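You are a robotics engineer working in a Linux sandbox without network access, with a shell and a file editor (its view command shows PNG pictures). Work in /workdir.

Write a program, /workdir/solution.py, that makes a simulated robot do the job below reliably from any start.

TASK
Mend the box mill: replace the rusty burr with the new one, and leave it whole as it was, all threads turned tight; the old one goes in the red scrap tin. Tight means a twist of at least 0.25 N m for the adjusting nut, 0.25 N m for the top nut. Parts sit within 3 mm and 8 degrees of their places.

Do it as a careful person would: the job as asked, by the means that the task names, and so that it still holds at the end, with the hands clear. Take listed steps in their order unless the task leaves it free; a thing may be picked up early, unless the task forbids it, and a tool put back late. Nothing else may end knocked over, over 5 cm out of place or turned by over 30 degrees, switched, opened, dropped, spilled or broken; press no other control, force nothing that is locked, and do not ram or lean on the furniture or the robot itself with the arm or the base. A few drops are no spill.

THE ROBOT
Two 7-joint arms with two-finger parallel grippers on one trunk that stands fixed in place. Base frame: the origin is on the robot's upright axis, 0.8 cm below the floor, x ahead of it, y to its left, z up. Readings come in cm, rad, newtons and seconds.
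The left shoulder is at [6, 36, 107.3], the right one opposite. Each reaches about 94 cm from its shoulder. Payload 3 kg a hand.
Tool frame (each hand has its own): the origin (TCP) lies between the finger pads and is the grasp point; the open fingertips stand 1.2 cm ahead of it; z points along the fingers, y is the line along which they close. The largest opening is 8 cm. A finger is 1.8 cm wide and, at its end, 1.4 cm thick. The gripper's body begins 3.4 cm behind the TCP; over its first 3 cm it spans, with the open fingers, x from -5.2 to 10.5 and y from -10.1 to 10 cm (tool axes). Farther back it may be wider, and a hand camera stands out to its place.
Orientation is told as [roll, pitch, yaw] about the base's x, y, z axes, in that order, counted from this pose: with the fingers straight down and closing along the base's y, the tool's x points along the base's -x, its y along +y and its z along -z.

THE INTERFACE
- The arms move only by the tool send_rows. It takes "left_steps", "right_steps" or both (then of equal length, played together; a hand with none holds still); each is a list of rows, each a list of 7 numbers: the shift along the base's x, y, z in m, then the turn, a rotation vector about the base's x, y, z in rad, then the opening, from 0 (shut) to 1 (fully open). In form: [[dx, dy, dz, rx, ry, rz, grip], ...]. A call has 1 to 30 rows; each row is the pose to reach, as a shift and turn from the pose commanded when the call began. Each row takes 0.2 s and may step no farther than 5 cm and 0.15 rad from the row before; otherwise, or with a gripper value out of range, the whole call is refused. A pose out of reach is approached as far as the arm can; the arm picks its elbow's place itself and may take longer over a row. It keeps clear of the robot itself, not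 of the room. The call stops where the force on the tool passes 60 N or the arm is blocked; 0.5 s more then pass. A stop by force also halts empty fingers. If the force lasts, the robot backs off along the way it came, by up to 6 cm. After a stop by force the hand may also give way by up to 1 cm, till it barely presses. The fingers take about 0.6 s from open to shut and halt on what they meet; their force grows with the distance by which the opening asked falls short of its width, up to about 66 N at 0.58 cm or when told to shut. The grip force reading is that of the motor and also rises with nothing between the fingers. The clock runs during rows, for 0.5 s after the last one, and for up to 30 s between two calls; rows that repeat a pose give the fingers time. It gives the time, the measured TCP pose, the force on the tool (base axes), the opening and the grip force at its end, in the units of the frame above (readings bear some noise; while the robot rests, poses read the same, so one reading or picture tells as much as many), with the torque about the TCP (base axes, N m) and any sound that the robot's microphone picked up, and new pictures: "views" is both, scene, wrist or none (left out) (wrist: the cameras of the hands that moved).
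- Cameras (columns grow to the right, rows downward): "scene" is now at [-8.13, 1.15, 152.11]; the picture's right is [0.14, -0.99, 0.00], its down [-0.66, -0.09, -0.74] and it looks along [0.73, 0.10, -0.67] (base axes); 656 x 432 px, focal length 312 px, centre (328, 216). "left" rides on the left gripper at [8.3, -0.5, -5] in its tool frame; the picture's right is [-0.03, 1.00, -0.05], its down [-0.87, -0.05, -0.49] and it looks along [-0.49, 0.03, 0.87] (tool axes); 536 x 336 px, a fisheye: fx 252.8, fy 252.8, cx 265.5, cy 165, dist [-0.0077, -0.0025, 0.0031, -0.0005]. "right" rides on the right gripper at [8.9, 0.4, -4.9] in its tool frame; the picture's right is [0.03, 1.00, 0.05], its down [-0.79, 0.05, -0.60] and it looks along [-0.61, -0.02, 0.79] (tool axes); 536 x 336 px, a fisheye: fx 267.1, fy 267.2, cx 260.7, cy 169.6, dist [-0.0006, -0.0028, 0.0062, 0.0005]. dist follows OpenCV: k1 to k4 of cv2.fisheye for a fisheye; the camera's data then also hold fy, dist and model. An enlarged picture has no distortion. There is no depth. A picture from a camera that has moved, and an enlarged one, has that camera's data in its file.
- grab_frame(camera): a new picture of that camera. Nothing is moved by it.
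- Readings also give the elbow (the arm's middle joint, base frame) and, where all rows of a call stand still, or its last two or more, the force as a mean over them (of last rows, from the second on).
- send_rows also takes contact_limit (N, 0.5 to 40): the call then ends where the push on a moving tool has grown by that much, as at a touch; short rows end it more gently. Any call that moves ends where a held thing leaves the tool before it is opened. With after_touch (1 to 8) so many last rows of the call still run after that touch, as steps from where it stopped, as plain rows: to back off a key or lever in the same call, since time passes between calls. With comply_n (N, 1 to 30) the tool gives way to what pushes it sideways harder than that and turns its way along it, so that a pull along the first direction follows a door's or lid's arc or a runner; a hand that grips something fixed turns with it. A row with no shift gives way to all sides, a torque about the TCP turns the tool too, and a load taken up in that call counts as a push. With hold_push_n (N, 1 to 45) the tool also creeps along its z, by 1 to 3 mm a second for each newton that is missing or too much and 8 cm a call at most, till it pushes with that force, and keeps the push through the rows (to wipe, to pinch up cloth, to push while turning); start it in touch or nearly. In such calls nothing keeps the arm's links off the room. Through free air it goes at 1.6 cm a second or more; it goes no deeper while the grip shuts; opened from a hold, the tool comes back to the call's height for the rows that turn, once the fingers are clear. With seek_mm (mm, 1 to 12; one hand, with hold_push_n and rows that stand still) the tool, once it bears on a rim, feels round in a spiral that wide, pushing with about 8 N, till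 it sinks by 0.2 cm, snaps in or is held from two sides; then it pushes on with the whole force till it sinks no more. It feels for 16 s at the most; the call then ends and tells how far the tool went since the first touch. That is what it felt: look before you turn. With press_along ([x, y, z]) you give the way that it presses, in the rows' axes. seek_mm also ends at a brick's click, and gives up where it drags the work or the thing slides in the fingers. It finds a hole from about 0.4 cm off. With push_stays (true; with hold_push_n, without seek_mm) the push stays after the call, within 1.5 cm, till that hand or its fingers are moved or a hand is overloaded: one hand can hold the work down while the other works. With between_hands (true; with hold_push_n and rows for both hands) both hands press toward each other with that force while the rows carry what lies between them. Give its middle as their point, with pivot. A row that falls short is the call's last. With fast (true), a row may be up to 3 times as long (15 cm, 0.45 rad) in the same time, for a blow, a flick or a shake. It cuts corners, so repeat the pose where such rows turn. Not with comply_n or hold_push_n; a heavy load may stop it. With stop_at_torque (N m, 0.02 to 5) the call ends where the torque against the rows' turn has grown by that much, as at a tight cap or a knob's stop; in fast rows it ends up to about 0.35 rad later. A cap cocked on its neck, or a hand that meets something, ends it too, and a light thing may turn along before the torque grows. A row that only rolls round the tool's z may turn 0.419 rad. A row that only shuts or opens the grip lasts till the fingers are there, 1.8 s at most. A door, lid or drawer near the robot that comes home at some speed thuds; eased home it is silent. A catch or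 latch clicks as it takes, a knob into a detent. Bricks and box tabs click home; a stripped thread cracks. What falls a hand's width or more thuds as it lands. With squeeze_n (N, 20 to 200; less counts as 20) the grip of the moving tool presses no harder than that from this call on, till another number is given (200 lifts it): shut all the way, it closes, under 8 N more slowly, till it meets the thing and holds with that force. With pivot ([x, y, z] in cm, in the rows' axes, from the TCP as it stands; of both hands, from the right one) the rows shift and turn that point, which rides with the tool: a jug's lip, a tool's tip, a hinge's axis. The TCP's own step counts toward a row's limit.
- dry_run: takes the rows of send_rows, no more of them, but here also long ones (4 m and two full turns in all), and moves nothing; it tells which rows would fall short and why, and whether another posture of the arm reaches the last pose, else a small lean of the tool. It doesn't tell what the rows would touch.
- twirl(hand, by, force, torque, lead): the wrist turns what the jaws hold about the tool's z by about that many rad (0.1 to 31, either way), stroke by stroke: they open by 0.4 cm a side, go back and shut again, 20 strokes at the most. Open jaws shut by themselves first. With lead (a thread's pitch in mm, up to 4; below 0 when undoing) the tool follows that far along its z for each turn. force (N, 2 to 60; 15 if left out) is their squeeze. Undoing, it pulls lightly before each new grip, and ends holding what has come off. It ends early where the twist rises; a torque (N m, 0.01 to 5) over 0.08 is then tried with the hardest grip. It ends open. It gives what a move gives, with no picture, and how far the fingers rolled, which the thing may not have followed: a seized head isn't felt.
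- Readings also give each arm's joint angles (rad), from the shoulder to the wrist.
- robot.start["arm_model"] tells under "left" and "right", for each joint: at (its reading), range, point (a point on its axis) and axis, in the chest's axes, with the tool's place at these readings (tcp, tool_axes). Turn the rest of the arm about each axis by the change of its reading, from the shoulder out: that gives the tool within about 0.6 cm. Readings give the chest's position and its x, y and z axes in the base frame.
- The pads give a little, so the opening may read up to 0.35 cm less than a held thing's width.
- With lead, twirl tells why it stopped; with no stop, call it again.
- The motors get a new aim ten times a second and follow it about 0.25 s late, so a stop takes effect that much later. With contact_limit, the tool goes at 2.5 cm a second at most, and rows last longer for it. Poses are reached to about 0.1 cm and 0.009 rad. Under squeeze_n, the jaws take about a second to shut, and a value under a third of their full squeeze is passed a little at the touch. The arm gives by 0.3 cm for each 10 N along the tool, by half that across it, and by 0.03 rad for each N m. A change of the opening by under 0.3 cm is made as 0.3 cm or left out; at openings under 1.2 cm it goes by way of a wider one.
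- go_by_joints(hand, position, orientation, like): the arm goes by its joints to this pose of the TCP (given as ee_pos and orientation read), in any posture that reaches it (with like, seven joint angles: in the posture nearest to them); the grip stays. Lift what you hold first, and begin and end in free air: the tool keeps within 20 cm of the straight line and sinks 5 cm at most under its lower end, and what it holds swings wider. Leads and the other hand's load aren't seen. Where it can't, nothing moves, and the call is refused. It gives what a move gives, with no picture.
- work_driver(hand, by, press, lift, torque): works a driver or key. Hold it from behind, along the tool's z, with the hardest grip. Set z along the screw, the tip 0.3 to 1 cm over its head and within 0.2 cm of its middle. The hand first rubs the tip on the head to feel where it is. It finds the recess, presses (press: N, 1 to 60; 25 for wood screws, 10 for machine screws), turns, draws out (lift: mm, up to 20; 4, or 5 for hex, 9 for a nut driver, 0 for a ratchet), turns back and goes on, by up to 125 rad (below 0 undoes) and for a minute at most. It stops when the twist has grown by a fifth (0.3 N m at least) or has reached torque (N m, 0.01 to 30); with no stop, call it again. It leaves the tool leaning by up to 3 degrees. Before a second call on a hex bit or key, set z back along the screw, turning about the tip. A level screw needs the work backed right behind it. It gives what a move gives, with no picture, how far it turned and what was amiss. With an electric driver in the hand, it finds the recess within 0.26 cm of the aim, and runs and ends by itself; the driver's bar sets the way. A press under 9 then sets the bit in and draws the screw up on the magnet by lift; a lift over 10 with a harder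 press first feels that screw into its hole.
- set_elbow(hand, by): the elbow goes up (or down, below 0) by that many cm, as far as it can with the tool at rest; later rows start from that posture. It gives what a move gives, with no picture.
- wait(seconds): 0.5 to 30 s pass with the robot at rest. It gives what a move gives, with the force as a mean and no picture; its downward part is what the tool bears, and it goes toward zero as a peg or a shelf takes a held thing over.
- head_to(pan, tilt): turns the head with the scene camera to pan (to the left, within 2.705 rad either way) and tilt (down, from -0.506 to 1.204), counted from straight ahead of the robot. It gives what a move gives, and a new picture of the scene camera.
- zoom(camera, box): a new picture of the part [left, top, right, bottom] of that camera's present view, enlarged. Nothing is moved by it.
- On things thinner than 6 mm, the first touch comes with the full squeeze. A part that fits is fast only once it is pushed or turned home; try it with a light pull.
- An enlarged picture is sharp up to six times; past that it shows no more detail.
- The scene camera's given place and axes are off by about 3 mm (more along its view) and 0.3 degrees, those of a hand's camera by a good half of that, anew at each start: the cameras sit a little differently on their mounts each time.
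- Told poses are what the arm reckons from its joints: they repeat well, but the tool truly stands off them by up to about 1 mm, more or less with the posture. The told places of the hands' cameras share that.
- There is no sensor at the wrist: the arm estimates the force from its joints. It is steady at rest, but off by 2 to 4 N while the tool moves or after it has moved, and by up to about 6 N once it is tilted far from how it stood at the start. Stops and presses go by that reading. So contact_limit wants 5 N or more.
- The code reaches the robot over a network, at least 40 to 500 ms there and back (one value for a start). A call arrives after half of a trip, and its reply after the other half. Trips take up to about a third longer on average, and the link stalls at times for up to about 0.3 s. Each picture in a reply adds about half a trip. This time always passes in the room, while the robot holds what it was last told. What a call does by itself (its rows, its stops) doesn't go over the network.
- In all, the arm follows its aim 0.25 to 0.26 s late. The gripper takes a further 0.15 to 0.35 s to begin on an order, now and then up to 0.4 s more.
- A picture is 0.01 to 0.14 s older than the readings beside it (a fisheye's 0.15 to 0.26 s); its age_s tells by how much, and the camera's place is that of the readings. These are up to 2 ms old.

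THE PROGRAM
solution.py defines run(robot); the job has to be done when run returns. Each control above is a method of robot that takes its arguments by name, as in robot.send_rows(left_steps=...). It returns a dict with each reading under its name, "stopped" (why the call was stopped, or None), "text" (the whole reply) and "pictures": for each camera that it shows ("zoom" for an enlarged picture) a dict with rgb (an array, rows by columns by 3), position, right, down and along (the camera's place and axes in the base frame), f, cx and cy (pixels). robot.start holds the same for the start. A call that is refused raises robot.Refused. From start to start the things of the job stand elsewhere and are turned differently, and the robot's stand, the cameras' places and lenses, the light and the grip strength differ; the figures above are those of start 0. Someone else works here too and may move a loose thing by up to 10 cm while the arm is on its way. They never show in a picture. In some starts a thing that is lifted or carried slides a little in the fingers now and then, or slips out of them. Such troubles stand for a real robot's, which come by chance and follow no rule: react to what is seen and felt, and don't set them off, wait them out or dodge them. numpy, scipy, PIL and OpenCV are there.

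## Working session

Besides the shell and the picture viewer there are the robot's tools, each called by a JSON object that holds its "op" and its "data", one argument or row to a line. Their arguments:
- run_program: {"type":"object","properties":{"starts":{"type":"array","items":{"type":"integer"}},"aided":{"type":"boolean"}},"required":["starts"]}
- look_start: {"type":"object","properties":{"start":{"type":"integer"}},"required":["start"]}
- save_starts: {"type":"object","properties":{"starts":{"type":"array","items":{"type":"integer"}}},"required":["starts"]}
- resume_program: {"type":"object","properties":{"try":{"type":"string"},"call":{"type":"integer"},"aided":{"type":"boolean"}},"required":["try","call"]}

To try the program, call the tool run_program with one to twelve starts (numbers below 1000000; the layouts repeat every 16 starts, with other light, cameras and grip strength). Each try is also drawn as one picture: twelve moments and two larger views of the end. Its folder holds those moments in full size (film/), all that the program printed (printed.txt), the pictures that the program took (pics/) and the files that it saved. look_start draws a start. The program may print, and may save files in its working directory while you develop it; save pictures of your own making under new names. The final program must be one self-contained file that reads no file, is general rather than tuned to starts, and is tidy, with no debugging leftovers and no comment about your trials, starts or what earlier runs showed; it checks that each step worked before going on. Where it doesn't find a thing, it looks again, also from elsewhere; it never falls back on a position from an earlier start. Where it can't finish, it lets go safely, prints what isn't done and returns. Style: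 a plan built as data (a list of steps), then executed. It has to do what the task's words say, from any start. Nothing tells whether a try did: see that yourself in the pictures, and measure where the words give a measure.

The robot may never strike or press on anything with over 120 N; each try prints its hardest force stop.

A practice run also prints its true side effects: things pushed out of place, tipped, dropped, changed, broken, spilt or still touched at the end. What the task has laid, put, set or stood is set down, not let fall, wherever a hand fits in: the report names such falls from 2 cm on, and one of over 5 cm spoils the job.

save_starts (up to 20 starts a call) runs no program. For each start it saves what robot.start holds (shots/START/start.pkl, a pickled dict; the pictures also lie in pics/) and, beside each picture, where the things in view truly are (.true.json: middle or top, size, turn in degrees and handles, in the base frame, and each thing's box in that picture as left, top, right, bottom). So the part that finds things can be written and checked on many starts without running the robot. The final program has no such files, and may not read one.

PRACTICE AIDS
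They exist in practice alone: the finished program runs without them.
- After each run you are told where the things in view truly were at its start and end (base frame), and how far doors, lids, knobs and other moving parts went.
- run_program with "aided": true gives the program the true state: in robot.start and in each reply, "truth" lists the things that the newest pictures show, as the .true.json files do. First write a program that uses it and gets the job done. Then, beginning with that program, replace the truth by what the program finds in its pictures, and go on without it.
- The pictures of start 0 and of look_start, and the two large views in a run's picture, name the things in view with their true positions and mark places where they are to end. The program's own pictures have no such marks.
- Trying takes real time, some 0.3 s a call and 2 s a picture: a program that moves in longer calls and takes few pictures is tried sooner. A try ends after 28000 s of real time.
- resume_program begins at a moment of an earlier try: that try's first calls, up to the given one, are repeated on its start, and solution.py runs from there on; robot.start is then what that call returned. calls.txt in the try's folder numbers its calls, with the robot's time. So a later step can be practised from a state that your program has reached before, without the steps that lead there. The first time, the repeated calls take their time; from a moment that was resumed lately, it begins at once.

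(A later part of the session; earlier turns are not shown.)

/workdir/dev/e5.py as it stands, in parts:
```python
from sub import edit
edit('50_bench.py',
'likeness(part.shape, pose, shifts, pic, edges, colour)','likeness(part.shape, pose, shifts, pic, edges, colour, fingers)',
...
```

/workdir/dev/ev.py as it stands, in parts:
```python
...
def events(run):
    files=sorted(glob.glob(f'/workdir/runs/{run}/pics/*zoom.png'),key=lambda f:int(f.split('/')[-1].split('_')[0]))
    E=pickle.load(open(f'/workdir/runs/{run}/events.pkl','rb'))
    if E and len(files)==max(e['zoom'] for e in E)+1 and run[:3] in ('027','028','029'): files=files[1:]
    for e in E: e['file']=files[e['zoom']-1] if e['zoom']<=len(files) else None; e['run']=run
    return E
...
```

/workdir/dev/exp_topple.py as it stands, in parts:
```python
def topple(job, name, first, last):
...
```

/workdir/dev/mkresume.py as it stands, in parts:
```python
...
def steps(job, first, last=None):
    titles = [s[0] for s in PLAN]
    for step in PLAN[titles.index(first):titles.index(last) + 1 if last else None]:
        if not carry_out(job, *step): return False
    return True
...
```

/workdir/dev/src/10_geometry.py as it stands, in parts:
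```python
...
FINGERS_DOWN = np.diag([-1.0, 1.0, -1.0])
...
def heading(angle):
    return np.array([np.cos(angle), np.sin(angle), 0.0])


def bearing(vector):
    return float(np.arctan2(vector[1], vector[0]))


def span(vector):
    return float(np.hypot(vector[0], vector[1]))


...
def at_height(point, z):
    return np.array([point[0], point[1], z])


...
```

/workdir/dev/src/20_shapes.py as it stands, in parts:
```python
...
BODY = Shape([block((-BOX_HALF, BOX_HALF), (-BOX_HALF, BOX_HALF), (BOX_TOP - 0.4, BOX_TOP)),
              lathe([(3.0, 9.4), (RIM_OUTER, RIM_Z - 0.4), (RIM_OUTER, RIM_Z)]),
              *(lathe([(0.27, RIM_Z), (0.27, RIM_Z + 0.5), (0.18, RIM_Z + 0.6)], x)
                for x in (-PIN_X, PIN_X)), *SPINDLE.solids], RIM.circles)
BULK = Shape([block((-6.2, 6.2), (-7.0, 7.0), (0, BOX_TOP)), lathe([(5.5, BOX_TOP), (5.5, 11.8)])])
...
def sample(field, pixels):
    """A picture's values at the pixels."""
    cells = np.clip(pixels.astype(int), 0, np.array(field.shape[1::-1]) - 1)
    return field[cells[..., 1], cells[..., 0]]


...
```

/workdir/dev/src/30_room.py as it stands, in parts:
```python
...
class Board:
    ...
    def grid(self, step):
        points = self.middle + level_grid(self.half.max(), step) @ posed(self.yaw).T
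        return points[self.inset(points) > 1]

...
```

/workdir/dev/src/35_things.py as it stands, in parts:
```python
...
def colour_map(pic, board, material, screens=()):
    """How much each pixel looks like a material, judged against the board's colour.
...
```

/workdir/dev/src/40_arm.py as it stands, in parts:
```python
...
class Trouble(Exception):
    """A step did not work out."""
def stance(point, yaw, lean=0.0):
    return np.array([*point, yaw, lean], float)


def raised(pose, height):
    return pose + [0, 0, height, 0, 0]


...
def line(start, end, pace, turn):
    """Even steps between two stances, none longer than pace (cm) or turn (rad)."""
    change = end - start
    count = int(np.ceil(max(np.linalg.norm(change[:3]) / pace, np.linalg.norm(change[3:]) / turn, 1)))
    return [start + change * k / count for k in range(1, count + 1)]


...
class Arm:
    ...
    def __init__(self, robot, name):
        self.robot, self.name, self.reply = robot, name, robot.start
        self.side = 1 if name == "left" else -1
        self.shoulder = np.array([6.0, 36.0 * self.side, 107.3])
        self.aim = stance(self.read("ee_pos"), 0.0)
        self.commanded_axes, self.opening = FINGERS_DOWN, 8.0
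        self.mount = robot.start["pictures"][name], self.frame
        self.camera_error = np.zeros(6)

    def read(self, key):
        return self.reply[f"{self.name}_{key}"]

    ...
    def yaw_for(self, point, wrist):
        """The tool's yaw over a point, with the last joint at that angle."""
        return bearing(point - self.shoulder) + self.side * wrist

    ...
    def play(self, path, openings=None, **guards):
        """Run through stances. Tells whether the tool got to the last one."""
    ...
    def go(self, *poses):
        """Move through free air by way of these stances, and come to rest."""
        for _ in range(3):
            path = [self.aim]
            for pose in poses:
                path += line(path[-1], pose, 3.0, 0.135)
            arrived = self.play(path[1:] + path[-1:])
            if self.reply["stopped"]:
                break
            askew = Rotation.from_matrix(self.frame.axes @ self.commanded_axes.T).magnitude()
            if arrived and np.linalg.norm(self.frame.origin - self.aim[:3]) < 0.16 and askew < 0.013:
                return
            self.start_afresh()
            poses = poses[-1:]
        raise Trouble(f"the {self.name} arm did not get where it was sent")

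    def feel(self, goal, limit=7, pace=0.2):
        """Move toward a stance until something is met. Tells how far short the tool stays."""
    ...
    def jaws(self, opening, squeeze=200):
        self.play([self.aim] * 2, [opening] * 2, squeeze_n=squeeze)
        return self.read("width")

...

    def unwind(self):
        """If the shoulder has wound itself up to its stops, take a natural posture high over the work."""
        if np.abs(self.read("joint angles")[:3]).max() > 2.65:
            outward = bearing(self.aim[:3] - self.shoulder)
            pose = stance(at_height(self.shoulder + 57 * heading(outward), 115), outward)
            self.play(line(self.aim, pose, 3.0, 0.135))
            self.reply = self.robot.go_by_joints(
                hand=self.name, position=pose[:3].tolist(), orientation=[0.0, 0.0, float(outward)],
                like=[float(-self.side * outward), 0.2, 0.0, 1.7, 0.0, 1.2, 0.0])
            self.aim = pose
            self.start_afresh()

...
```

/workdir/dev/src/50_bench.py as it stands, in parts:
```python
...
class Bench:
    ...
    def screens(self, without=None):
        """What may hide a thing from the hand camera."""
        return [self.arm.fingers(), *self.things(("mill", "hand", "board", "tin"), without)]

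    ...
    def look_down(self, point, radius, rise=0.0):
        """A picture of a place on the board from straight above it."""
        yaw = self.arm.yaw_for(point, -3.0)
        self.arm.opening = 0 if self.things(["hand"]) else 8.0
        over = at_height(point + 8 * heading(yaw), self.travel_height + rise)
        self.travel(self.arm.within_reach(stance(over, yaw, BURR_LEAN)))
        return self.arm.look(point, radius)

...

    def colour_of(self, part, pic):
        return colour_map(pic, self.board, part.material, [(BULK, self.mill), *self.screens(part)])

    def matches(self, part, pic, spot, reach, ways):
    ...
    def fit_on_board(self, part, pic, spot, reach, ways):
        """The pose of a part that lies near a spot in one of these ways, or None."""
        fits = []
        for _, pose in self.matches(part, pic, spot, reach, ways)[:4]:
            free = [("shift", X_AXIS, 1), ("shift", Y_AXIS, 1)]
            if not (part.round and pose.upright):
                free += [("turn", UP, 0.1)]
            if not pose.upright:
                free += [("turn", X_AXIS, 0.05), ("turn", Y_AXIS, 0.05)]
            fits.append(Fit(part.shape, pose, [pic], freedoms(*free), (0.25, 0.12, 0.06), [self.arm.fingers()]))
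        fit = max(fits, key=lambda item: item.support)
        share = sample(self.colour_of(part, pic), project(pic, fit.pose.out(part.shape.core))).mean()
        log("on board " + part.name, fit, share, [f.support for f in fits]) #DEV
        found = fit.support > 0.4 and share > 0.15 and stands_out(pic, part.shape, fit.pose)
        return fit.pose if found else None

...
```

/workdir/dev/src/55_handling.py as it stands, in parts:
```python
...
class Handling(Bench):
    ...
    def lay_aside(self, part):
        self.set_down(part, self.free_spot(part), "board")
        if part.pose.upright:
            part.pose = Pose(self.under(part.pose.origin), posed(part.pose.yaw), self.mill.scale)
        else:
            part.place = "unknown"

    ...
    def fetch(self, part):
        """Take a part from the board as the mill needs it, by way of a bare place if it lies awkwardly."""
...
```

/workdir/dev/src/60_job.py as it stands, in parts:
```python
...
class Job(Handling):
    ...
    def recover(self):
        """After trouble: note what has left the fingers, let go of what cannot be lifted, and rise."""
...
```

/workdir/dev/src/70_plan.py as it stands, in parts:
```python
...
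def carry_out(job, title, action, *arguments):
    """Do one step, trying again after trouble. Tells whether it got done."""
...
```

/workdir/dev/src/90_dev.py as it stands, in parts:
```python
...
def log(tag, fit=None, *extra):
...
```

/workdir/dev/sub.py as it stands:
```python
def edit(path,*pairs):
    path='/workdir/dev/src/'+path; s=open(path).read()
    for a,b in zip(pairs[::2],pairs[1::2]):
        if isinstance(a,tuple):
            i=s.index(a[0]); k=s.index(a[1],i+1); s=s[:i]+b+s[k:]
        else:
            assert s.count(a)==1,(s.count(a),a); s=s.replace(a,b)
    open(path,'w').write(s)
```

View /workdir/pics/m.png

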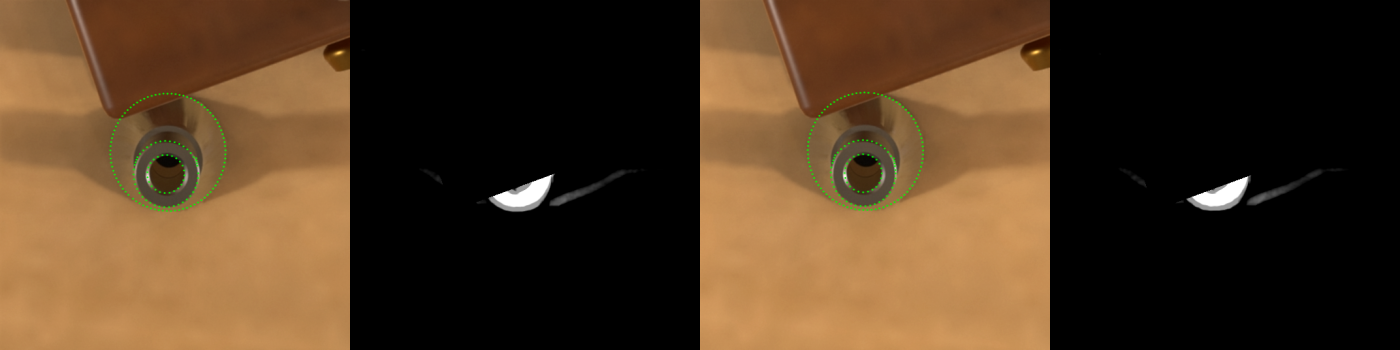

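```bash
cd /workdir/dev && python3 - <<'E'
from sub import edit
edit('50_bench.py','''    def colour_of(self, part, pic):
        return colour_map(pic, self.board, part.material, [(BULK, self.mill), *self.screens(part)])
''','''    def colour_of(self, part, pic, mill=BULK):
        return colour_map(pic, self.board, part.material, [(mill, self.mill), *self.screens(part)])
''','share = sample(self.colour_of(part, pic),','share = sample(self.colour_of(part, pic, BODY),')
E
cd /workdir; awk '/^\[225/{f=1} f{print}' runs/029_start9/log.txt | head -8 | cut -c1-520
python3 - <<'E'
import pickle,glob,numpy as np
for r in sorted(glob.glob('/workdir/runs/02[4-9]*/events.pkl')):
    E=pickle.load(open(r,'rb'))
    Q=np.array([e['reply'][e['arm']+'_joint angles'] for e in E])
    print(r.split('/')[-2],E[0]['arm'],Q.min(0).round(1),Q.max(0).round(1))
for e in E[:24]: print(e['call'],e['tag'],np.round(e['aim'],1),np.round(e['reply'][e['arm']+'_joint angles'],1))
E
```

```text
[225 t592 z15] on board new burr sup 0.55 yaw 160.2 tilt 105.3 err [-0.1  -0.08  0.14] true yaw -25.0 tilt 105 | 0.72 [0.43 0.31 0.28 0.55]
[225 t592 z15] grasp new burr true [73.7, 48.3, 78.0] [75.5, 80.4] tilt 105 | 1.7 [0.   2.75 1.5  1.  ] 1.57 -0.35
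    226 t595.3 n14 p[66.95, 44.51, 96.99] d[-7.   -4.68  0.09] o[0.002, 0.513, -2.707] F[0.3, 0.9, -1.3] Tz-0.07 w7.96 q7 0.133 e[ 29  32 130] {} 
    227 t596.2 n10 p[66.94, 44.51, 96.96] d[-7.01 -4.68  0.06] o[0.002, 0.513, -2.707] F[-0.1, 1.1, -1.5] Tz-0.08 w7.96 q7 0.133 e[ 29  32 130] {} 
    228 t597.0 n10 p[66.94, 44.51, 96.96] d[-7.01 -4.68  0.06] o[0.002, 0.513, -2.707] F[-0.1, 1.0, -1.7] Tz-0.07 w7.96 q7 0.131 e[ 29  32 130] {} 
[228 t597 z15] TROUBLE the left arm did not get where it was sent / fetch new burr true [73.7, 48.3, 78.0] [75.5, 80.4] tilt 105 | 
    229 t597.9 n1 p[66.94, 44.51, 96.96] d[0. 0. 0.] o[0.002, 0.513, -2.707] F[0.1, 1.2, -1.5] Tz-0.08 w7.96 q7 0.131 e[ 29  32 130] {'contact_limit': 10} 
[229 t598 z15] == fetch new burr | 
024_start0 left [-0.1 -1.4 -2.   0.5 -2.9 -0.1 -3.1] [2.9 1.2 0.5 2.7 0.2 2.7 1.9]
024_start10 left [-1.8 -0.3 -0.2  1.8 -2.4 -0.2 -3.2] [0.1 0.7 2.2 2.8 0.1 1.2 2. ]
024_start2 left [-0.2  0.1 -0.4  1.1 -2.1 -0.  -2.6] [0.6 0.9 0.5 2.4 0.3 1.2 1.8]
024_start4 left [-0.2  0.3 -0.4  1.1 -1.4 -0.  -2.6] [0.7 1.1 0.5 2.1 0.3 1.2 1.8]
024_start7 left [-1.8 -0.2  0.   1.4 -2.2 -0.2 -3.2] [0.3 0.9 2.4 2.7 0.1 1.1 2. ]
024_start8 right [-0.3 -0.  -0.2  1.  -2.3 -0.  -3. ] [0.7 1.1 0.9 2.5 0.1 1.3 1.7]Traceback (most recent call last):
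  File "<stdin>", line 5, in <module>
IndexError: list index out of range
```

```bash
cd /workdir; python3 - <<'E'
import pickle,glob,numpy as np
np.set_printoptions(suppress=True)
for r in sorted(glob.glob('/workdir/runs/02[6-9]*/events.pkl')):
    E=pickle.load(open(r,'rb'))
    Q=np.array([e['reply'][e['arm']+'_joint angles'] for e in E])
    print(r.split('/')[-2],E[0]['arm'],Q.min(0).round(1),Q.max(0).round(1))
last=0
for e in E[:36]:
    if e['call']!=last: print(e['call'],e['tag'][:20],np.round(e['aim'],1),np.round(e['reply'][e['arm']+'_joint angles'],1))
    last=e['call']
E
```

```text
026_start0 left [-0.5 -0.5 -0.2  1.1 -2.  -0.1 -3.1] [0.6 1.1 0.6 2.9 0.8 1.9 1.9]
026_start12 left [-0.2  0.  -0.3  1.2 -1.5 -0.  -2.9] [0.6 1.1 0.5 2.3 0.2 1.2 1.8]
026_start14 left [-0.3 -0.  -0.3  1.1 -1.3 -0.  -2.6] [0.5 1.2 0.5 2.4 0.3 1.2 1.8]
026_start15 left [-0.3  0.1 -0.4  1.  -1.9 -0.  -2.6] [0.6 1.1 0.6 2.4 0.3 1.3 1.8]
026_start3 right [-0.3 -0.1 -0.5  0.9 -2.5 -0.  -3.2] [0.7 1.1 0.6 2.5 0.5 1.3 1.7]
026_start5 left [-0.5 -0.2 -0.3  1.1 -2.4 -0.  -3.1] [0.6 1.  0.7 2.7 0.3 1.6 1.9]
026_start9 left [-0.5  0.1 -0.6  1.3 -1.8 -0.2 -2.9] [0.6 1.  0.5 2.3 0.2 1.3 1.8]
027_start0 left [-0.7 -0.5 -0.8  1.1 -2.8 -0.1 -3. ] [1.3 1.  0.6 2.9 0.6 1.1 2. ]
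028_start9 left [-2.2  0.1 -0.6  1.5 -2.5  0.  -2.9] [0.7 1.  2.1 2.6 1.2 1.5 1.9]
029_start9 left [-0.8 -0.7 -2.2  1.5 -2.9 -0.6 -2.4] [2.  0.8 0.6 2.8 0.9 1.4 0.5]
158 grasp new burr [56.8  3.5 96.9 -3.6  0.7] [ 0.5  0.2 -0.   2.3 -1.3  0.  -1.8]
161 on board new burr [67.6 13.8 87.2 -1.6  0.7] [ 0.6  0.8 -0.1  1.5 -0.5  1.3 -0.8]
171 toppled new burr [71.1 48.4 96.9 -1.4 -1. ] [-0.5  0.6  0.1  1.6  0.9  1.4 -2.2]
173 spots [ 63.8  44.4 103.9  -2.8   0.7] [-0.2 -0.  -0.   2.4 -0.7  0.1 -2.4]
175 on board new burr [53.3 52.8 96.9 -2.6  0.7] [-0.4 -0.  -0.1  2.5 -1.8  0.  -1.3]
177 on board new burr [60.8 53.6 96.9 -2.7  0.7] [-0.4  0.1 -0.1  2.3 -1.5 -0.  -1.6]
180 on board new burr [64.4 58.1 84.4 -0.1 -0.4] [-0.4  0.5  0.1  2.1  0.5  0.2 -0.9]
182 spots [ 58.4  54.2 103.9  -2.6   0.7] [-0.4 -0.1 -0.   2.5 -0.8  0.1 -2.3]
184 on board new burr [49.  38.  96.9 -2.9  0.7] [-0.4 -0.2  0.2  2.6 -2.1 -0.  -1. ]
187 on board new burr [52.7 37.8 84.4 -3.1  0.7] [-0.8  0.3  0.6  2.5 -2.8  0.3 -0.5]
191 TROUBLE the fingers  [52.8 37.6 77.4 -3.1  0.7] [-0.7  0.5  0.6  2.4 -2.9  0.4 -0.6]
194 == fetch new burr [52.8 37.6 96.9 -3.1  0.7] [-0.4 -0.1  0.3  2.4 -2.8 -0.1 -0.4]
197 on board new burr [52.8 37.6 84.4 -3.1  0.7] [-0.7  0.3  0.6  2.5 -2.8  0.3 -0.4]
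201 TROUBLE the fingers  [52.7 38.  77.5 -3.1  0.7] [-0.7  0.5  0.6  2.4 -2.9  0.4 -0.5]
204 == fetch new burr [52.7 38.  96.9 -3.1  0.7] [ 0.7 -0.1 -0.9  2.5 -2.3 -0.  -1. ]
207 on board new burr [52.7 38.  84.5 -3.1  0.7] [ 1.8 -0.5 -2.1  2.5 -2.6  0.4 -1. ]
211 TROUBLE the fingers  [52.7 37.9 77.5 -3.1  0.7] [ 2.  -0.7 -2.2  2.5 -2.7  0.6 -1. ]
214 == fetch new burr [52.7 37.9 96.9 -3.1  0.7] [ 0.8 -0.2 -1.1  2.5 -2.2  0.  -1.2]
217 on board new burr [52.7 37.9 84.5 -3.1  0.7] [ 1.8 -0.6 -2.   2.5 -2.5  0.4 -1.1]
219 spots [ 47.9  36.6 103.9  -3.    0.7] [ 0.5 -0.6 -0.7  2.8 -1.3  0.4 -2. ]
221 on board new burr [60.9 53.9 96.9 -2.7  0.7] [ 0.3  0.2 -0.8  2.4 -1.2 -0.1 -1.8]
223 on board new burr [51.9 53.7 96.9 -2.6  0.7] [ 0.8 -0.2 -1.3  2.5 -1.8  0.2 -1.4]
225 on board new burr [65.6 43.6 96.9 -2.9  0.7] [ 0.8  0.5 -1.2  2.1 -1.8 -0.4 -1.1]
228 TROUBLE the left arm [66.9 44.5 97.  -2.7  0.5] [ 0.4  0.6 -0.6  1.6 -2.8 -0.6  0.1]
229 == fetch new burr [66.9 44.5 97.  -2.7  0.5] [ 0.4  0.6 -0.6  1.6 -2.8 -0.6  0.1]
232 TROUBLE the left arm [66.9 44.5 97.  -2.7  0.5] [ 0.4  0.6 -0.6  1.6 -2.8 -0.6  0.1]
233 == fetch new burr [66.9 44.5 97.  -2.7  0.5] [ 0.4  0.6 -0.6  1.6 -2.8 -0.6  0.1]
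```

```bash
cd /workdir/dev && python3 - <<'E'
from sub import edit
edit('40_arm.py',('    def unwind(self):','            self.reply = self.robot.go_by_joints('),
'''    def unwind(self):
        """If the arm has wound itself up to its stops, take a natural posture high over the work."""
        angles = np.abs(self.read("joint angles"))
        if self.stuck or angles[:3].max() > 2.65:
            outward, self.stuck = bearing(self.aim[:3] - self.shoulder), False
            pose = stance(at_height(self.shoulder + 57 * heading(outward), 115), outward)
            in_line = stance(pose[:3], self.yaw_for(pose[:3], -3.0), 1.1)
            for way in (raised(self.aim, max(0.0, 102 - self.aim[2])), in_line if angles[4] > 2 else pose):
                self.play(line(self.aim, way, 3.0, 0.135))
''','''            poses = poses[-1:]
''','''            poses = poses[-1:]
        else:
            self.stuck = True
''','self.commanded_axes, self.opening = FINGERS_DOWN, 8.0','self.commanded_axes, self.opening, self.stuck = FINGERS_DOWN, 8.0, False')
E
cd /workdir; cat > dev/exp_stuck.py <<'E'

def fetch_and_lay(job, name):
    job.fetch(job.parts[name]); job.lay_aside(job.parts[name])

def experiment(job, key):
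    print(carry_out(job, "fetch new burr", fetch_and_lay, "new burr"))
E
sed -n '220,232p' runs/029_start9/calls.txt | cut -c1-100; cat > dev/exp_both.py <<'E'
E
python3 - <<'E'
s=open('/workdir/dev/mkresume.py').read()
print('ok')
E
python3 dev/mkresume.py dev/exp_stuck.py 029_start9:225:026_start9
```

```text
220 585.0 s send_rows
221 585.2 s zoom
222 588.1 s send_rows
223 588.3 s zoom
224 591.7 s send_rows
225 591.9 s zoom
226 595.3 s send_rows
227 596.2 s send_rows
228 597.0 s send_rows
229 597.9 s send_rows
230 599.2 s send_rows
231 600.1 s send_rows
232 601.0 s send_rows
ok
029_start9:225:026_start9 591.9 grasp new burr
```

```bash
cd /workdir; rm dev/exp_both.py dev/exp_stuck.py; python3 dev/mkresume.py dev/exp_topple.py 029_start9:225:026_start9 024_start8:156
```

```text
029_start9:225:026_start9 591.9 grasp new burr
024_start8:156 414.6 grasp new burr
```

{"op": "resume_program", "data": {
  "try": "029_start9",
  "call": 225,
  "aided": true
}}

```text
start 9: the program ran to its end; ended at 726 s after 54 calls; force stops 0; side effects: mill nut is still touched; picture: runs/030_start9/film.png
truly, at the start (base frame, cm): wooden box mill middle [72.6, 25.9, 84.4], turned -101.0 degrees; new burr middle [67.7, 13.8, 78.5], turned -73.0 degrees; mill bridge middle [73.0, 25.9, 88.0], turned -101.0 degrees; box mill handle middle [72.3, 22.4, 91.3], turned -101.0 degrees; adjusting nut middle [73.0, 25.9, 88.9], turned -101.0 degrees; top nut middle [73.0, 25.9, 91.6], turned -101.0 degrees; rusty burr middle [73.0, 25.9, 85.9], turned -101.0 degrees; red scrap tin top [64.2, 0.3, 77.3], turned 1.0 degrees; red scrap tin middle [64.2, 0.3, 77.7], turned -89.0 degrees; measure button middle [60.1, 61.7, 78.7], slid to -0.0 (shut 0.0, open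 0.3); laser measure middle [61.9, 61.5, 77.1], turned -4.0 degrees; mending board middle [70.6, 23.4, 76.3], turned -86.0 degrees
truly, at the end (base frame, cm): wooden box mill middle [72.5, 25.9, 84.4], turned -101.0 degrees; new burr middle [61.7, 34.2, 78.5], turned -59.0 degrees; mill bridge middle [68.5, 43.8, 77.4], turned -68.0 degrees; box mill handle middle [73.6, 6.9, 78.8], turned -45.0 degrees; adjusting nut middle [62.7, 40.3, 77.4], turned 7.0 degrees; top nut middle [71.2, 48.0, 96.8], turned -166.0 degrees; rusty burr middle [64.2, 0.3, 78.9], turned -112.0 degrees; red scrap tin top [64.1, 0.3, 77.3], turned 1.0 degrees; bottle stopper middle [89.5, 61.1, 104.7], turned -12.0 degrees; glass water bottle middle [89.5, 61.1, 90.3], turned -12.0 degrees; measure button middle [60.1, 61.7, 78.7], slid to -0.0 (shut 0.0, open 0.3); laser measure middle [61.9, 61.5, 77.1], turned -4.0 degrees; mending board middle [70.6, 23.4, 76.3], turned -86.0 degrees; pine cone middle [92.7, 78.3, 79.9], turned -27.0 degrees; yellow legal pad middle [64.8, 83.5, 76.1], turned 13.0 degrees; glass globe vase middle [110.8, 56.1, 87.7], turned -37.0 degrees
truly, parts that move: measure button slides from 0 (shut) to 3 (open) mm: -0 at the start, -0 to -0 on the way, -0 at the end
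new burr False True
ion.py", line 950, in travel
    arm.go(self.risen(), *map(self.passable, way[:-1]), way[-1], *[goal] * surely_free)
    ~~~~~~^^^^^^^^^^^^^^^^^^^^^^^^^^^^^^^^^^^^^^^^^^^^^^^^^^^^^^^^^^^^^^^^^^^^^^^^^^^^^
  File "solution.py", line 694, in go
    arrived = self.play(path[1:] + path[-1:])
  File "solution.py", line 672, in play
    self.reply = self.robot.send_rows(**{f"{self.name}_steps": np.array(rows).tolist()}, **guards)
                 ~~~~~~~~~~~~~~~~~~~~^^^^^^^^^^^^^^^^^^^^^^^^^^^^^^^^^^^^^^^^^^^^^^^^^^^^^^^^^^^^^
  File "solution.py", line 1807, in call
    reply = getattr(self.robot, name)(**k); self.note(reply); DEV["calls"] += 1
           ~~~~~~~~~~~~^^
Refused: row 1 steps farther than a row can; nothing moved

t 725 calls 278 zooms 8 real 183 cpu 8
```

```bash
cd /workdir; cut -c1-250 runs/030_start9/log.txt | sed 's/F\[.*\] Tz[-0-9.]* //'; tail -3 runs/030_start9/calls.txt
```

```text
[228 t595 z0] == fetch new burr | 
[228 t595 z0] grasp new burr true [74.2, 52.8, 78.0] [75.5, 80.4] tilt 105 | 1.7 [0.   2.75 1.5  1.  ] 1.57 -0.35
    229 t598.5 n14 p[73.93, 49.2, 96.85] d[-0.02  0.01 -0.05] o[0.005, -0.353, -1.92] w7.96 q7 -1.85 e[ 28  55 121] {} 
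    230 t603.8 n23 p[73.92, 49.21, 85.55] d[-0.03  0.02 -0.04] o[0.005, -0.351, -1.92] w7.96 q7 -1.864 e[ 30  57 116] {'contact_limit': 10} 
[231 t604 z1] on board new burr sup 0.10 yaw 160.7 tilt 105.1 err [-0.97 -5.94  0.14] true yaw -112.0 tilt 105 | 0.0 [0.1]
    232 t608.3 n17 p[66.02, 45.68, 103.84] d[ 0.01 -0.02 -0.06] o[-0.006, 0.681, -2.826] w7.96 q7 -1.965 e[ 14  51 136] {} 
[233 t608 z2] spots | [ 0.37 74.06 52.89] [ 0.27 59.75 56.71] [ 0.26 53.07 51.52] [ 0.25 66.41 57.9 ] [ 0.31 53.38 46.81] [ 0.21 79.28 57.55] [ 0.37 58.84 62.71] [ 0.29 86.86 66.3 ] [ 0.23 85.77 29.96] [ 0.17 90.24 33.56]
    234 t612.4 n5 p[66.64, 49.92, 96.85] d[-0.    0.03 -0.05] o[-0.007, 0.679, -2.767] w7.96 q7 -1.759 e[ 17  54 132] {} 
[235 t612 z3] on board new burr sup 0.66 yaw -79.8 tilt 104.3 err [-0.07  0.03  0.16] true yaw -112.0 tilt 105 | 0.9 [0.65 0.66 0.23 0.51]
[235 t612 z3] grasp new burr true [74.2, 52.8, 78.0] [75.5, 80.4] tilt 105 | 3.98 [0.   2.75 1.5  1.  ] 1.57 -0.35
    236 t619.6 n26 p[73.11, 52.67, 96.97] d[0.01 0.03 0.07] o[-0.004, -0.349, 0.173] w7.96 q7 0.342 e[ 23  51 131] {} 
    237 t624.9 n23 p[73.15, 52.64, 85.55] d[ 0.05 -0.   -0.04] o[-0.002, -0.347, 0.178] w7.96 q7 0.49 e[ 27  53 126] {'contact_limit': 10} 
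[238 t625 z4] on board new burr sup 0.65 yaw -80.2 tilt 104.8 err [-0.18 -0.03  0.16] true yaw -112.0 tilt 105 | 0.9 [0.65]
    239 t627.0 n2 p[73.14, 52.65, 85.54] d[ 0.04  0.01 -0.05] o[-0.002, -0.347, 0.178] w3.64 q7 0.49 e[ 27  53 126] {'squeeze_n': 200} 
    240 t629.1 n7 p[72.97, 52.58, 82.6] d[-0.03 -0.01  0.01] o[-0.002, -0.347, 0.169] w3.64 q7 0.525 e[ 28  53 124] {'contact_limit': 7} 
    241 t631.8 n10 p[73.03, 52.58, 78.58] d[ 0.03 -0.01 -0.01] o[-0.002, -0.347, 0.169] w3.64 q7 0.564 e[ 29  53 122] {'contact_limit': 7} 
    242 t633.2 n2 p[73.02, 52.59, 78.56] d[ 0.02 -0.   -0.03] o[-0.002, -0.347, 0.169] w1.36 q7 0.565 e[ 29  53 122] {'squeeze_n': 200} 
    243 t634.3 n2 p[73.01, 52.57, 81.53] d[ 0.01 -0.02 -0.06] o[-0.002, -0.347, 0.169] w1.36 q7 0.527 e[ 28  53 124] {} 
    244 t640.4 n25 p[61.96, 47.12, 85.15] d[-0.01 -0.02 -0.03] o[-0.005, 0.997, 1.3] w1.36 q7 0.881 e[ 26  58 121] {} 
    245 t642.2 n6 p[61.97, 47.17, 82.2] d[-0.    0.03  0.02] o[-0.005, 0.997, 1.3] w1.36 q7 0.86 e[ 26  59 119] {'contact_limit': 7} 
    246 t645.5 n15 p[62.02, 47.2, 80.29] d[0.05 0.06 1.11] o[-0.007, 0.996, 1.3] w1.36 q7 0.845 e[ 27  59 118] {'contact_limit': 7} STOP stopped in row 13 (left hand): the force on the tool changed by as much as was asked; the
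    247 t646.8 n6 p[62.01, 47.21, 80.29] d[0.04 0.07 1.11] o[-0.005, 0.996, 1.301] w1.36 q7 0.845 e[ 27  59 118] {'contact_limit': 7} STOP stopped in row 3 (left hand): the force on the tool changed by as much as was asked; t
[247 t647 z4] set down new burr true [61.9, 47.0, 79.0] [76.6, 81.4] tilt 28 | 0.11
    248 t648.3 n2 p[62.01, 47.21, 80.29] d[0.04 0.07 0.  ] o[-0.005, 0.996, 1.301] w2.76 q7 0.845 e[ 27  59 118] {'squeeze_n': 200} 
    249 t650.4 n7 p[61.95, 47.16, 96.96] d[-0.02  0.02  0.06] o[-0.005, 0.996, 1.301] w2.76 q7 0.942 e[ 23  56 127] {} 
    250 t657.7 n30 p[56.33, 45.03, 102.1] d[-0.04 -0.08  0.  ] o[-0.003, 0.759, -1.754] w8.0 q7 -0.965 e[ 14  47 137] {} 
    251 t660.2 n9 p[54.39, 44.44, 103.86] d[-0.03  0.03 -0.04] o[-0.002, 0.682, -2.807] w8.0 q7 -1.878 e[  2  61 129] {} 
[252 t660 z5] spots | [ 0.5  61.88 47.62] [ 0.18 81.02 55.62] [ 0.22 67.72 57.81] [ 0.25 56.65 57.01] [ 0.16 84.8  49.  ] [ 0.12 85.16 34.84] [ 0.14 72.22 58.15] [ 0.14 84.94 46.91] [ 0.25 47.36 61.81] [ 0.21 57.   32.96]
    253 t664.3 n5 p[54.32, 44.92, 96.86] d[-0.04  0.02 -0.04] o[0.0, 0.684, -2.796] w8.0 q7 -1.703 e[  5  61 128] {} 
[254 t664 z6] on board new burr sup 0.68 yaw -180.0 tilt 0.0 err [0.01 0.06 0.02] true yaw 53.0 tilt 0 | 0.7 [0.68 0.29 0.33 0.19]
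[254 t664 z6] grasp new burr true [62.0, 47.4, 78.5] [76.9, 80.1] tilt 0 | 4.59 [0.  1.9 1.5 1. ] 0.39 0.68
    255 t667.2 n5 p[62.02, 47.43, 96.9] d[ 0.01 -0.03 -0.  ] o[-0.002, 0.679, -2.754] w8.0 q7 -1.742 e[ 11  62 127] {} 
    256 t671.9 n20 p[62.05, 47.49, 87.18] d[ 0.04  0.03 -0.03] o[-0.002, 0.681, -2.754] w8.0 q7 -1.574 e[ 15  64 123] {'contact_limit': 10} 
[257 t672 z7] on board new burr sup 0.62 yaw -180.0 tilt 0.0 err [0.02 0.05 0.02] true yaw 53.0 tilt 0 | 0.66 [0.62]
    258 t674.0 n2 p[62.05, 47.52, 87.19] d[ 0.04  0.06 -0.02] o[-0.002, 0.681, -2.754] w3.6 q7 -1.574 e[ 15  64 123] {'squeeze_n': 200} 
    259 t676.1 n7 p[62.04, 47.45, 84.19] d[ 0.02  0.   -0.02] o[-0.002, 0.681, -2.754] w3.6 q7 -1.534 e[ 16  64 121] {'contact_limit': 7} 
    260 t678.8 n10 p[62.08, 47.43, 80.15] d[ 0.06 -0.02 -0.06] o[-0.002, 0.681, -2.754] w3.6 q7 -1.487 e[ 17  65 118] {'contact_limit': 7} 
    261 t680.3 n2 p[62.07, 47.44, 80.16] d[ 0.05 -0.01 -0.05] o[-0.002, 0.681, -2.754] w1.4 q7 -1.487 e[ 17  65 118] {'squeeze_n': 200} 
    262 t681.4 n2 p[61.97, 47.46, 83.18] d[-0.05  0.01 -0.03] o[-0.002, 0.681, -2.754] w1.4 q7 -1.524 e[ 16  64 120] {} 
    263 t688.4 n30 p[61.8, 37.31, 96.93] d[0.03 0.01 0.03] o[0.002, 0.684, 0.598] w1.36 q7 0.84 e[ 27  54 125] {} 
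    264 t691.7 n13 p[61.73, 34.05, 85.11] d[ 0.04 -0.   -0.05] o[-0.004, 0.681, 1.658] w1.36 q7 1.382 e[ 23  56 126] {} 
    265 t693.6 n6 p[61.7, 34.11, 82.13] d[ 0.01  0.06 -0.03] o[-0.004, 0.681, 1.658] w1.36 q7 1.36 e[ 24  56 125] {'contact_limit': 7} 
    266 t696.9 n15 p[61.69, 34.09, 80.15] d[0.   0.04 0.99] o[-0.003, 0.683, 1.658] w1.36 q7 1.342 e[ 25  56 124] {'contact_limit': 7} STOP stopped in row 13 (left hand): the force on the tool changed by as much as was asked;
    267 t698.2 n5 p[61.68, 34.1, 80.15] d[-0.01  0.05  0.99] o[-0.003, 0.683, 1.658] w1.36 q7 1.342 e[ 25  56 124] {'contact_limit': 7} STOP stopped in row 3 (left hand): the force on the tool changed by as much as was asked;
[267 t698 z7] set down new burr true [61.7, 34.2, 78.5] [76.9, 80.1] tilt 0 | -0.01
    268 t699.5 n2 p[61.68, 34.1, 80.15] d[-0.01  0.05  0.  ] o[-0.003, 0.683, 1.658] w2.8 q7 1.342 e[ 25  56 124] {'squeeze_n': 200} 
    269 t701.7 n7 p[61.7, 34.08, 96.84] d[ 0.01  0.03 -0.06] o[-0.004, 0.68, 1.658] w2.8 q7 1.417 e[ 18  53 132] {} 
[269 t702 z7] grasp top nut true [63.6, 10.2, 77.9] [76.9, 78.9] tilt 0 | 4.85 [0.   0.   2.3  0.72] 3.14 0.0
    270 t705.5 n11 p[63.62, 10.12, 96.91] d[ 0.02 -0.    0.01] o[0.0, 0.0, 0.908] w8.0 q7 1.66 e[ 28  38 132] {} 
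    271 t710.7 n23 p[63.62, 10.13, 85.48] d[ 0.02  0.01 -0.05] o[0.0, 0.001, 0.909] w8.0 q7 1.747 e[ 32  38 127] {'contact_limit': 10} 
[272 t711 z8] on board top nut sup 0.70 yaw -127.9 tilt 0.1 err [ 0.01 -0.05  0.07] true yaw 115.0 tilt 0 | 0.94 [0.7]
    273 t712.6 n2 p[63.62, 10.13, 85.49] d[ 0.02  0.01 -0.04] o[0.0, 0.001, 0.909] w4.4 q7 1.747 e[ 32  38 127] {'squeeze_n': 200} 
    274 t714.7 n7 p[63.63, 10.15, 82.38] d[ 0.02 -0.   -0.01] o[0.0, 0.001, 0.909] w4.4 q7 1.775 e[ 33  38 125] {'contact_limit': 7} 
    275 t717.4 n10 p[63.65, 10.15, 78.34] d[ 0.04 -0.   -0.05] o[0.0, 0.001, 0.909] w4.4 q7 1.796 e[ 34  37 123] {'contact_limit': 7} 
    276 t718.9 n2 p[63.64, 10.15, 78.35] d[ 0.03 -0.   -0.04] o[0.0, 0.001, 0.909] w2.08 q7 1.796 e[ 34  37 123] {'squeeze_n': 200} 
    277 t720.0 n2 p[63.61, 10.16, 81.37] d[-0.    0.01 -0.02] o[0.0, 0.001, 0.909] w2.08 q7 1.782 e[ 33  38 125] {} 
    278 t725.4 n22 p[71.1, 48.38, 96.88] d[ 0.01  0.   -0.02] o[-3.14, 1.442, -1.385] w2.08 q7 1.147 e[ 22  64 110] {} 
276 718.9 s send_rows
277 720.0 s send_rows
278 725.4 s send_rows
```

```bash
cd /workdir; python3 - <<'E'
s=open('dev/exp_topple.py').read()
s=s[:s.index('def experiment')]+'''
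def experiment(job, key):
    arm = job.arm
    for turn in (1.5, 1.52):
        try:
            if topple(job, "top nut", 0, turn): break
        except Trouble as e: print("topple", e); job.recover()
    print("upright", job.parts["top nut"].pose.upright)
    near = min(job.board.grid(3), key=lambda p: span(p - arm.shoulder))
    job.look_down(near, 5); log("before", None, arm.read("joint angles"))
    arm.stuck = True; arm.unwind(); log("after", None, arm.read("joint angles"))
    slide, done = arm.slide, set()
    def slipping(height):
        held = [p for p in job.parts.values() if p.place == "hand"][0]
        if height < 0 and held.name not in done and held.name in ("new burr", "bridge", "handle"):
            done.add(held.name); arm.jaws(arm.read("width") + 1); arm.jaws(0)
            raise Trouble("test: let go of " + held.name)
        return slide(height)
    arm.slide = slipping
    if steps(job, "put in the new burr", "tighten the top nut"):
        job.first_yaw += 0.3
        steps(job, "see that the mill stands as it did")
'''
open('dev/exp_rec.py','w').write(s)
E
python3 dev/mkresume.py dev/exp_rec.py 024_start8:156
```

```text
024_start8:156 414.6 grasp new burr
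```

{"op": "resume_program", "data": {
  "try": "024_start8",
  "call": 156,
  "aided": true
}}

```text
start 8: the program ran to its end; ended at 1275 s after 349 calls; force stops 0; side effects: mill nut is still touched; picture: runs/031_start8/film.png
truly, at the start (base frame, cm): wooden box mill middle [68.0, -3.8, 84.5], turned -68.0 degrees; new burr middle [60.1, -17.1, 78.7], turned 64.0 degrees; mill bridge middle [68.4, -3.6, 88.0], turned -68.0 degrees; box mill handle middle [69.7, -6.9, 91.1], turned -68.0 degrees; adjusting nut middle [68.4, -3.6, 88.9], turned -68.0 degrees; top nut middle [68.4, -3.6, 91.6], turned 28.0 degrees; rusty burr middle [68.4, -3.6, 86.0], turned -68.0 degrees; red scrap tin top [67.3, -29.3, 77.6], turned 106.0 degrees; measure button middle [66.9, 32.4, 79.1], slid to -0.0 (shut 0.0, open 0.3); red scrap tin middle [67.3, -29.3, 78.0], turned 16.0 degrees; laser measure middle [68.7, 31.9, 77.5], turned -14.0 degrees; mending board middle [74.1, -7.7, 76.6], turned -96.0 degrees
truly, at the end (base frame, cm): wooden box mill middle [68.1, -3.7, 84.5], turned -69.0 degrees; new burr middle [68.5, -3.6, 86.0], turned -35.0 degrees; mill bridge middle [68.4, -3.5, 88.0], turned -69.0 degrees; box mill handle middle [70.0, -6.8, 90.9], turned -65.0 degrees; adjusting nut middle [68.5, -3.5, 88.9], turned 90.0 degrees; top nut middle [64.4, 17.7, 96.2], turned -165.0 degrees; rusty burr middle [67.5, -29.3, 79.1], turned -90.0 degrees; red scrap tin top [67.3, -29.3, 77.6], turned 106.0 degrees; measure button middle [66.9, 32.4, 79.1], slid to -0.0 (shut 0.0, open 0.3); laser measure middle [68.7, 31.9, 77.5], turned -14.0 degrees; mending board middle [74.1, -7.7, 76.6], turned -96.0 degrees; glass water bottle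 middle [98.5, 25.2, 91.9], turned 19.0 degrees; bottle stopper middle [98.5, 25.2, 107.6], turned 19.0 degrees; yellow legal pad middle [77.2, 54.6, 76.4], turned -10.0 degrees
truly, parts that move: measure button slides from 0 (shut) to 3 (open) mm: -0 at the start, -0 to -0 on the way, -0 at the end
upright False
put in the new burr: test: let go of new burr
put on the bridge: the fingers did not close on the bridge
put on the bridge: test: let go of bridge
The adjusting nut took a twist of 0.60 N m.
put on the handle: test: let go of handle
put on the top nut: there is no room on the board for the top nut
put on the top nut: there is no room on the board for the top nut
put on the top nut: there is no room on the board for the top nut
put on the top nut: there is no room on the board for the top nut
put on the top nut: there is no room on the board for the top nut
put on the top nut: there is no room on the board for the top nut
put on the top nut: there is no room on the board for the top nut
t 1275 calls 505 zooms 55 real 1450 cpu 117
```

```bash
cd /workdir; grep -v '^    ' runs/031_start8/log.txt | grep -v '\] mill sup' | cut -c1-190 | head -75
```

```text
[159 t416 z0] grasp top nut true [62.8, -22.0, 78.2] [77.2, 79.2] tilt 0 | 4.43 [0.   0.   2.3  0.72] 5.11 0.0
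[162 t425 z1] on board top nut sup 0.62 yaw -162.9 tilt 0.3 err [-0.04 -0.01 -0.01] true yaw 171.0 tilt 0 | 0.97 [0.62]
[172 t451 z1] toppled top nut true [71.7, 11.3, 78.2] [76.6, 79.9] tilt 148 | [72.03  8.69 83.77  2.5   1.5 ]
[174 t455 z2] spots | [ 0.58 71.65 11.32]
[176 t457 z3] on board top nut sup 0.59 yaw -23.2 tilt 89.8 err [-0.03 -0.18  0.1 ] true yaw 53.0 tilt 148 | 0.95 [0.51 0.59 0.46 0.52]
[178 t462 z4] before | [ 0.06 -0.15 -0.14  2.62 -2.    0.01 -1.16]
[181 t469 z4] after | [ 0.12  0.02 -0.02  1.83  0.    1.28  0.  ]
[181 t469 z4] == put in the new burr | 
[181 t469 z4] grasp new burr true [60.1, -17.1, 78.7] [77.2, 80.3] tilt 0 | 4.46 [0.  1.9 1.5 1. ] 1.96 0.68
[184 t477 z5] on board new burr sup 0.85 yaw -180.0 tilt 0.0 err [ 0.12 -0.04  0.04] true yaw 64.0 tilt 0 | 0.81 [0.85]
[194 t498 z7] in hand new burr sup 0.83 yaw 86.7 tilt 0.3 err [-0.03 -0.01  0.08] true yaw -29.0 tilt 0 | [ 0.03  0.01 -0.02] 0.02 0.0
[196 t502 z7] entry new burr true [68.5, -3.6, 92.6] [91.0, 94.1] tilt 0 | 0.03
[198 t504 z7] TROUBLE test: let go of new burr / put in the new burr true [68.4, -3.5, 86.0] [84.5, 87.5] tilt 0 | 
[200 t508 z7] == put in the new burr | 
[207 t524 z9] stands | 0.84
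[212 t541 z9] set down new burr true [63.4, -16.1, 78.7] [77.2, 80.3] tilt 0 | -0.01
[214 t544 z9] grasp new burr true [63.4, -16.1, 78.7] [77.2, 80.3] tilt 0 | 4.3 [0.  1.9 1.5 1. ] 0.0 0.68
[217 t551 z10] on board new burr sup 0.85 yaw -78.1 tilt 0.0 err [0.05 0.01 0.04] true yaw 49.0 tilt 0 | 0.7 [0.85]
[227 t572 z12] in hand new burr sup 0.88 yaw -160.9 tilt 0.3 err [-0.05 -0.03  0.02] true yaw -34.0 tilt 0 | [-0.03  0.01 -0.02] 0.04 0.0
[229 t576 z12] entry new burr true [68.5, -3.6, 92.6] [91.0, 94.1] tilt 0 | 0.05
[232 t584 z12] rest new burr true [68.4, -3.6, 86.0] [84.5, 87.5] tilt 0 | 0.02
[234 t587 z12] == put on the bridge | 
[234 t587 z12] grasp bridge true [72.1, -20.0, 77.6] [77.2, 78.0] tilt 0 | 4.59 [2.95 0.   1.55 0.72] 0.0 0.0
[237 t596 z13] on board bridge sup 0.82 yaw 122.3 tilt 0.2 err [ 0.02 -0.01  0.04] true yaw -58.0 tilt 0 | 1.0 [0.82 0.82 0.37]
[241 t605 z13] TROUBLE the fingers did not close on the bridge / put on the bridge true [64.2, -15.7, 77.6] [77.2, 78.0] tilt 0 | 
[244 t615 z13] == put on the bridge | 
[244 t615 z13] grasp bridge true [64.2, -15.7, 77.6] [77.2, 78.0] tilt 0 | 4.78 [2.95 0.   1.55 0.72] 0.0 0.0
[247 t623 z14] on board bridge sup 0.05 yaw 123.9 tilt 0.2 err [ 6.32 -5.63  0.04] true yaw -59.0 tilt 0 | 0.0 [0.05 0.05 0.05]
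[249 t627 z15] spots | [  0.76  64.15 -15.68] [  0.79  64.25 -15.77] [  0.77  64.27 -15.73] [  0.28  52.04 -12.84]
[251 t632 z16] on board bridge sup 0.52 yaw 120.6 tilt 0.0 err [-0.03 -0.04  0.04] true yaw -59.0 tilt 0 | 1.0 [0.52 0.46 0.29 0.23]
[251 t632 z16] grasp bridge true [64.2, -15.7, 77.6] [77.2, 78.0] tilt 0 | 0.34 [0.   0.   2.6  0.72] 3.14 0.72
[255 t647 z17] on board bridge sup 0.82 yaw 120.6 tilt 0.0 err [ 0.04 -0.04  0.04] true yaw -59.0 tilt 0 | 1.0 [0.81 0.82 0.8 ]
[265 t673 z17] set down bridge true [77.4, -26.6, 77.6] [77.2, 78.0] tilt 0 | 0.0
[267 t677 z17] grasp bridge true [77.4, -26.6, 77.6] [77.2, 78.0] tilt 0 | 2.64 [2.95 0.   1.55 0.72] 0.0 0.0
[271 t690 z18] on board bridge sup 0.84 yaw -80.8 tilt 0.0 err [0.06 0.   0.04] true yaw 99.0 tilt 0 | 1.0 [0.84 0.83 0.83]
[281 t710 z20] in hand bridge sup 0.80 yaw 111.5 tilt 0.4 err [ 0.   -0.02  0.04] true yaw -68.0 tilt 0 | [0.   0.   0.01] 0.01 0.0
[283 t714 z20] entry bridge true [68.4, -3.5, 91.5] [91.0, 91.9] tilt 0 | 0.02
[285 t717 z20] TROUBLE test: let go of bridge / put on the bridge true [68.5, -3.5, 88.1] [87.6, 88.5] tilt 0 | 
[287 t721 z20] == put on the bridge | 
[294 t735 z22] stands | 0.86
[298 t745 z22] set down bridge true [72.1, -20.0, 77.6] [77.2, 78.0] tilt 0 | 0.04
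[300 t749 z22] grasp bridge true [72.1, -20.0, 77.6] [77.2, 78.0] tilt 0 | 4.74 [2.95 0.   1.55 0.72] 0.0 0.0
[303 t756 z23] on board bridge sup 0.78 yaw 122.9 tilt 0.0 err [ 0.02 -0.07  0.04] true yaw -57.0 tilt 0 | 1.0 [0.77 0.43 0.78]
[312 t771 z25] in hand bridge sup 0.62 yaw 111.2 tilt 0.3 err [ 0.06 -0.06  0.06] true yaw -69.0 tilt 1 | [-0.08  0.06  0.02] 0.08 0.0
[314 t775 z25] entry bridge true [68.4, -3.6, 91.4] [90.9, 91.9] tilt 1 | 0.1
[317 t781 z25] rest bridge true [68.4, -3.5, 88.1] [87.6, 88.5] tilt 2 | 0.02
[321 t786 z26] on mill bridge sup 0.72 yaw 111.5 tilt 0.7 err [ 0.02 -0.03  0.02] true yaw -68.0 tilt 0 | 
[321 t786 z26] == put on the adjusting nut | 
[321 t786 z26] grasp adjusting nut true [78.6, -14.6, 77.7] [77.2, 78.1] tilt 0 | 4.19 [0.   0.   3.3  0.72] 4.91 0.0
[324 t795 z27] on board adjusting nut sup 0.70 yaw -159.4 tilt 0.2 err [ 0.05  0.04 -0.01] true yaw 82.0 tilt 0 | 0.85 [0.7]
[333 t811 z29] in hand adjusting nut sup 0.95 yaw 146.3 tilt 0.3 err [0.01 0.03 0.01] true yaw 28.0 tilt 0 | [-0.05  0.02 -0.  ] 0.05 0.0
[335 t815 z29] entry adjusting nut true [68.5, -3.5, 91.5] [91.0, 92.0] tilt 0 | 0.04
[338 t820 z29] rest adjusting nut true [68.4, -3.6, 89.6] [89.1, 90.1] tilt 0 | 0.03
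[340 t823 z29] == tighten the adjusting nut | 
[361 t902 z31] follow | -69.31 -69.0
[369 t915 z31] twists | [0.21 0.31 0.43 0.45 0.59 0.62] 5.8 34.7 3.01 [ 90. -58.]
[370 t915 z32] follow | -69.31 -69.0
[374 t921 z33] on mill adjusting nut sup 0.72 yaw -69.4 tilt 0.0 err [-0.05 -0.04  0.1 ] true yaw 90.0 tilt 0 | 
[374 t921 z33] == put on the handle | 
[374 t921 z33] grasp handle true [66.9, 11.1, 79.1] [77.2, 80.9] tilt 0 | 3.57 [3.05 0.   1.15 0.72] 0.0 0.0
[377 t932 z34] on board handle sup 0.70 yaw -58.1 tilt 0.3 err [-0.02  0.03 -0.03] true yaw -58.0 tilt 0 | 0.94 [0.7  0.69 0.36]
[386 t948 z36] in hand handle sup 0.56 yaw -65.8 tilt 2.8 err [ 0.06 -0.08 -0.13] true yaw -66.0 tilt 1 | [ 0.01  0.03 -0.02] 0.03 0.05
[388 t952 z36] entry handle true [69.9, -6.7, 92.9] [91.0, 94.8] tilt 1 | 0.04
[390 t954 z36] TROUBLE test: let go of handle / put on the handle true [70.0, -6.8, 90.9] [88.5, 93.4] tilt 8 | 
[392 t958 z36] == put on the handle | 
[394 t960 z37] on mill handle sup 0.66 yaw -64.6 tilt 6.8 err [ 0.02  0.04 -0.01] true yaw -65.0 tilt 8 | 
[394 t960 z37] on mill handle sup 0.72 yaw -64.6 tilt 8.2 err [ 0.04  0.01 -0.12] true yaw -65.0 tilt 8 | 
[400 t972 z38] stands | 0.83
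[404 t984 z38] set down handle true [65.3, 9.8, 79.1] [77.2, 80.9] tilt 0 | -0.14
[406 t987 z38] grasp handle true [65.3, 9.7, 79.1] [77.2, 80.9] tilt 0 | 4.9 [3.05 0.   1.15 0.72] 0.0 0.0
[409 t995 z39] on board handle sup 0.67 yaw -57.1 tilt 0.0 err [ 0.06  0.02 -0.02] true yaw -57.0 tilt 0 | 0.92 [0.67 0.66 0.43]
[418 t1010 z41] in hand handle sup 0.35 yaw -65.9 tilt 0.3 err [ 0.2  -0.34 -0.36] true yaw -66.0 tilt 0 | [-0.31  0.    0.36] 0.07 0.01
[420 t1014 z41] entry handle true [69.8, -6.7, 92.9] [91.0, 94.8] tilt 0 | 0.05
[423 t1020 z41] rest handle true [69.8, -6.6, 91.2] [89.4, 93.1] tilt 0 | -0.02
[425 t1022 z41] == point the handle as it was | 
```

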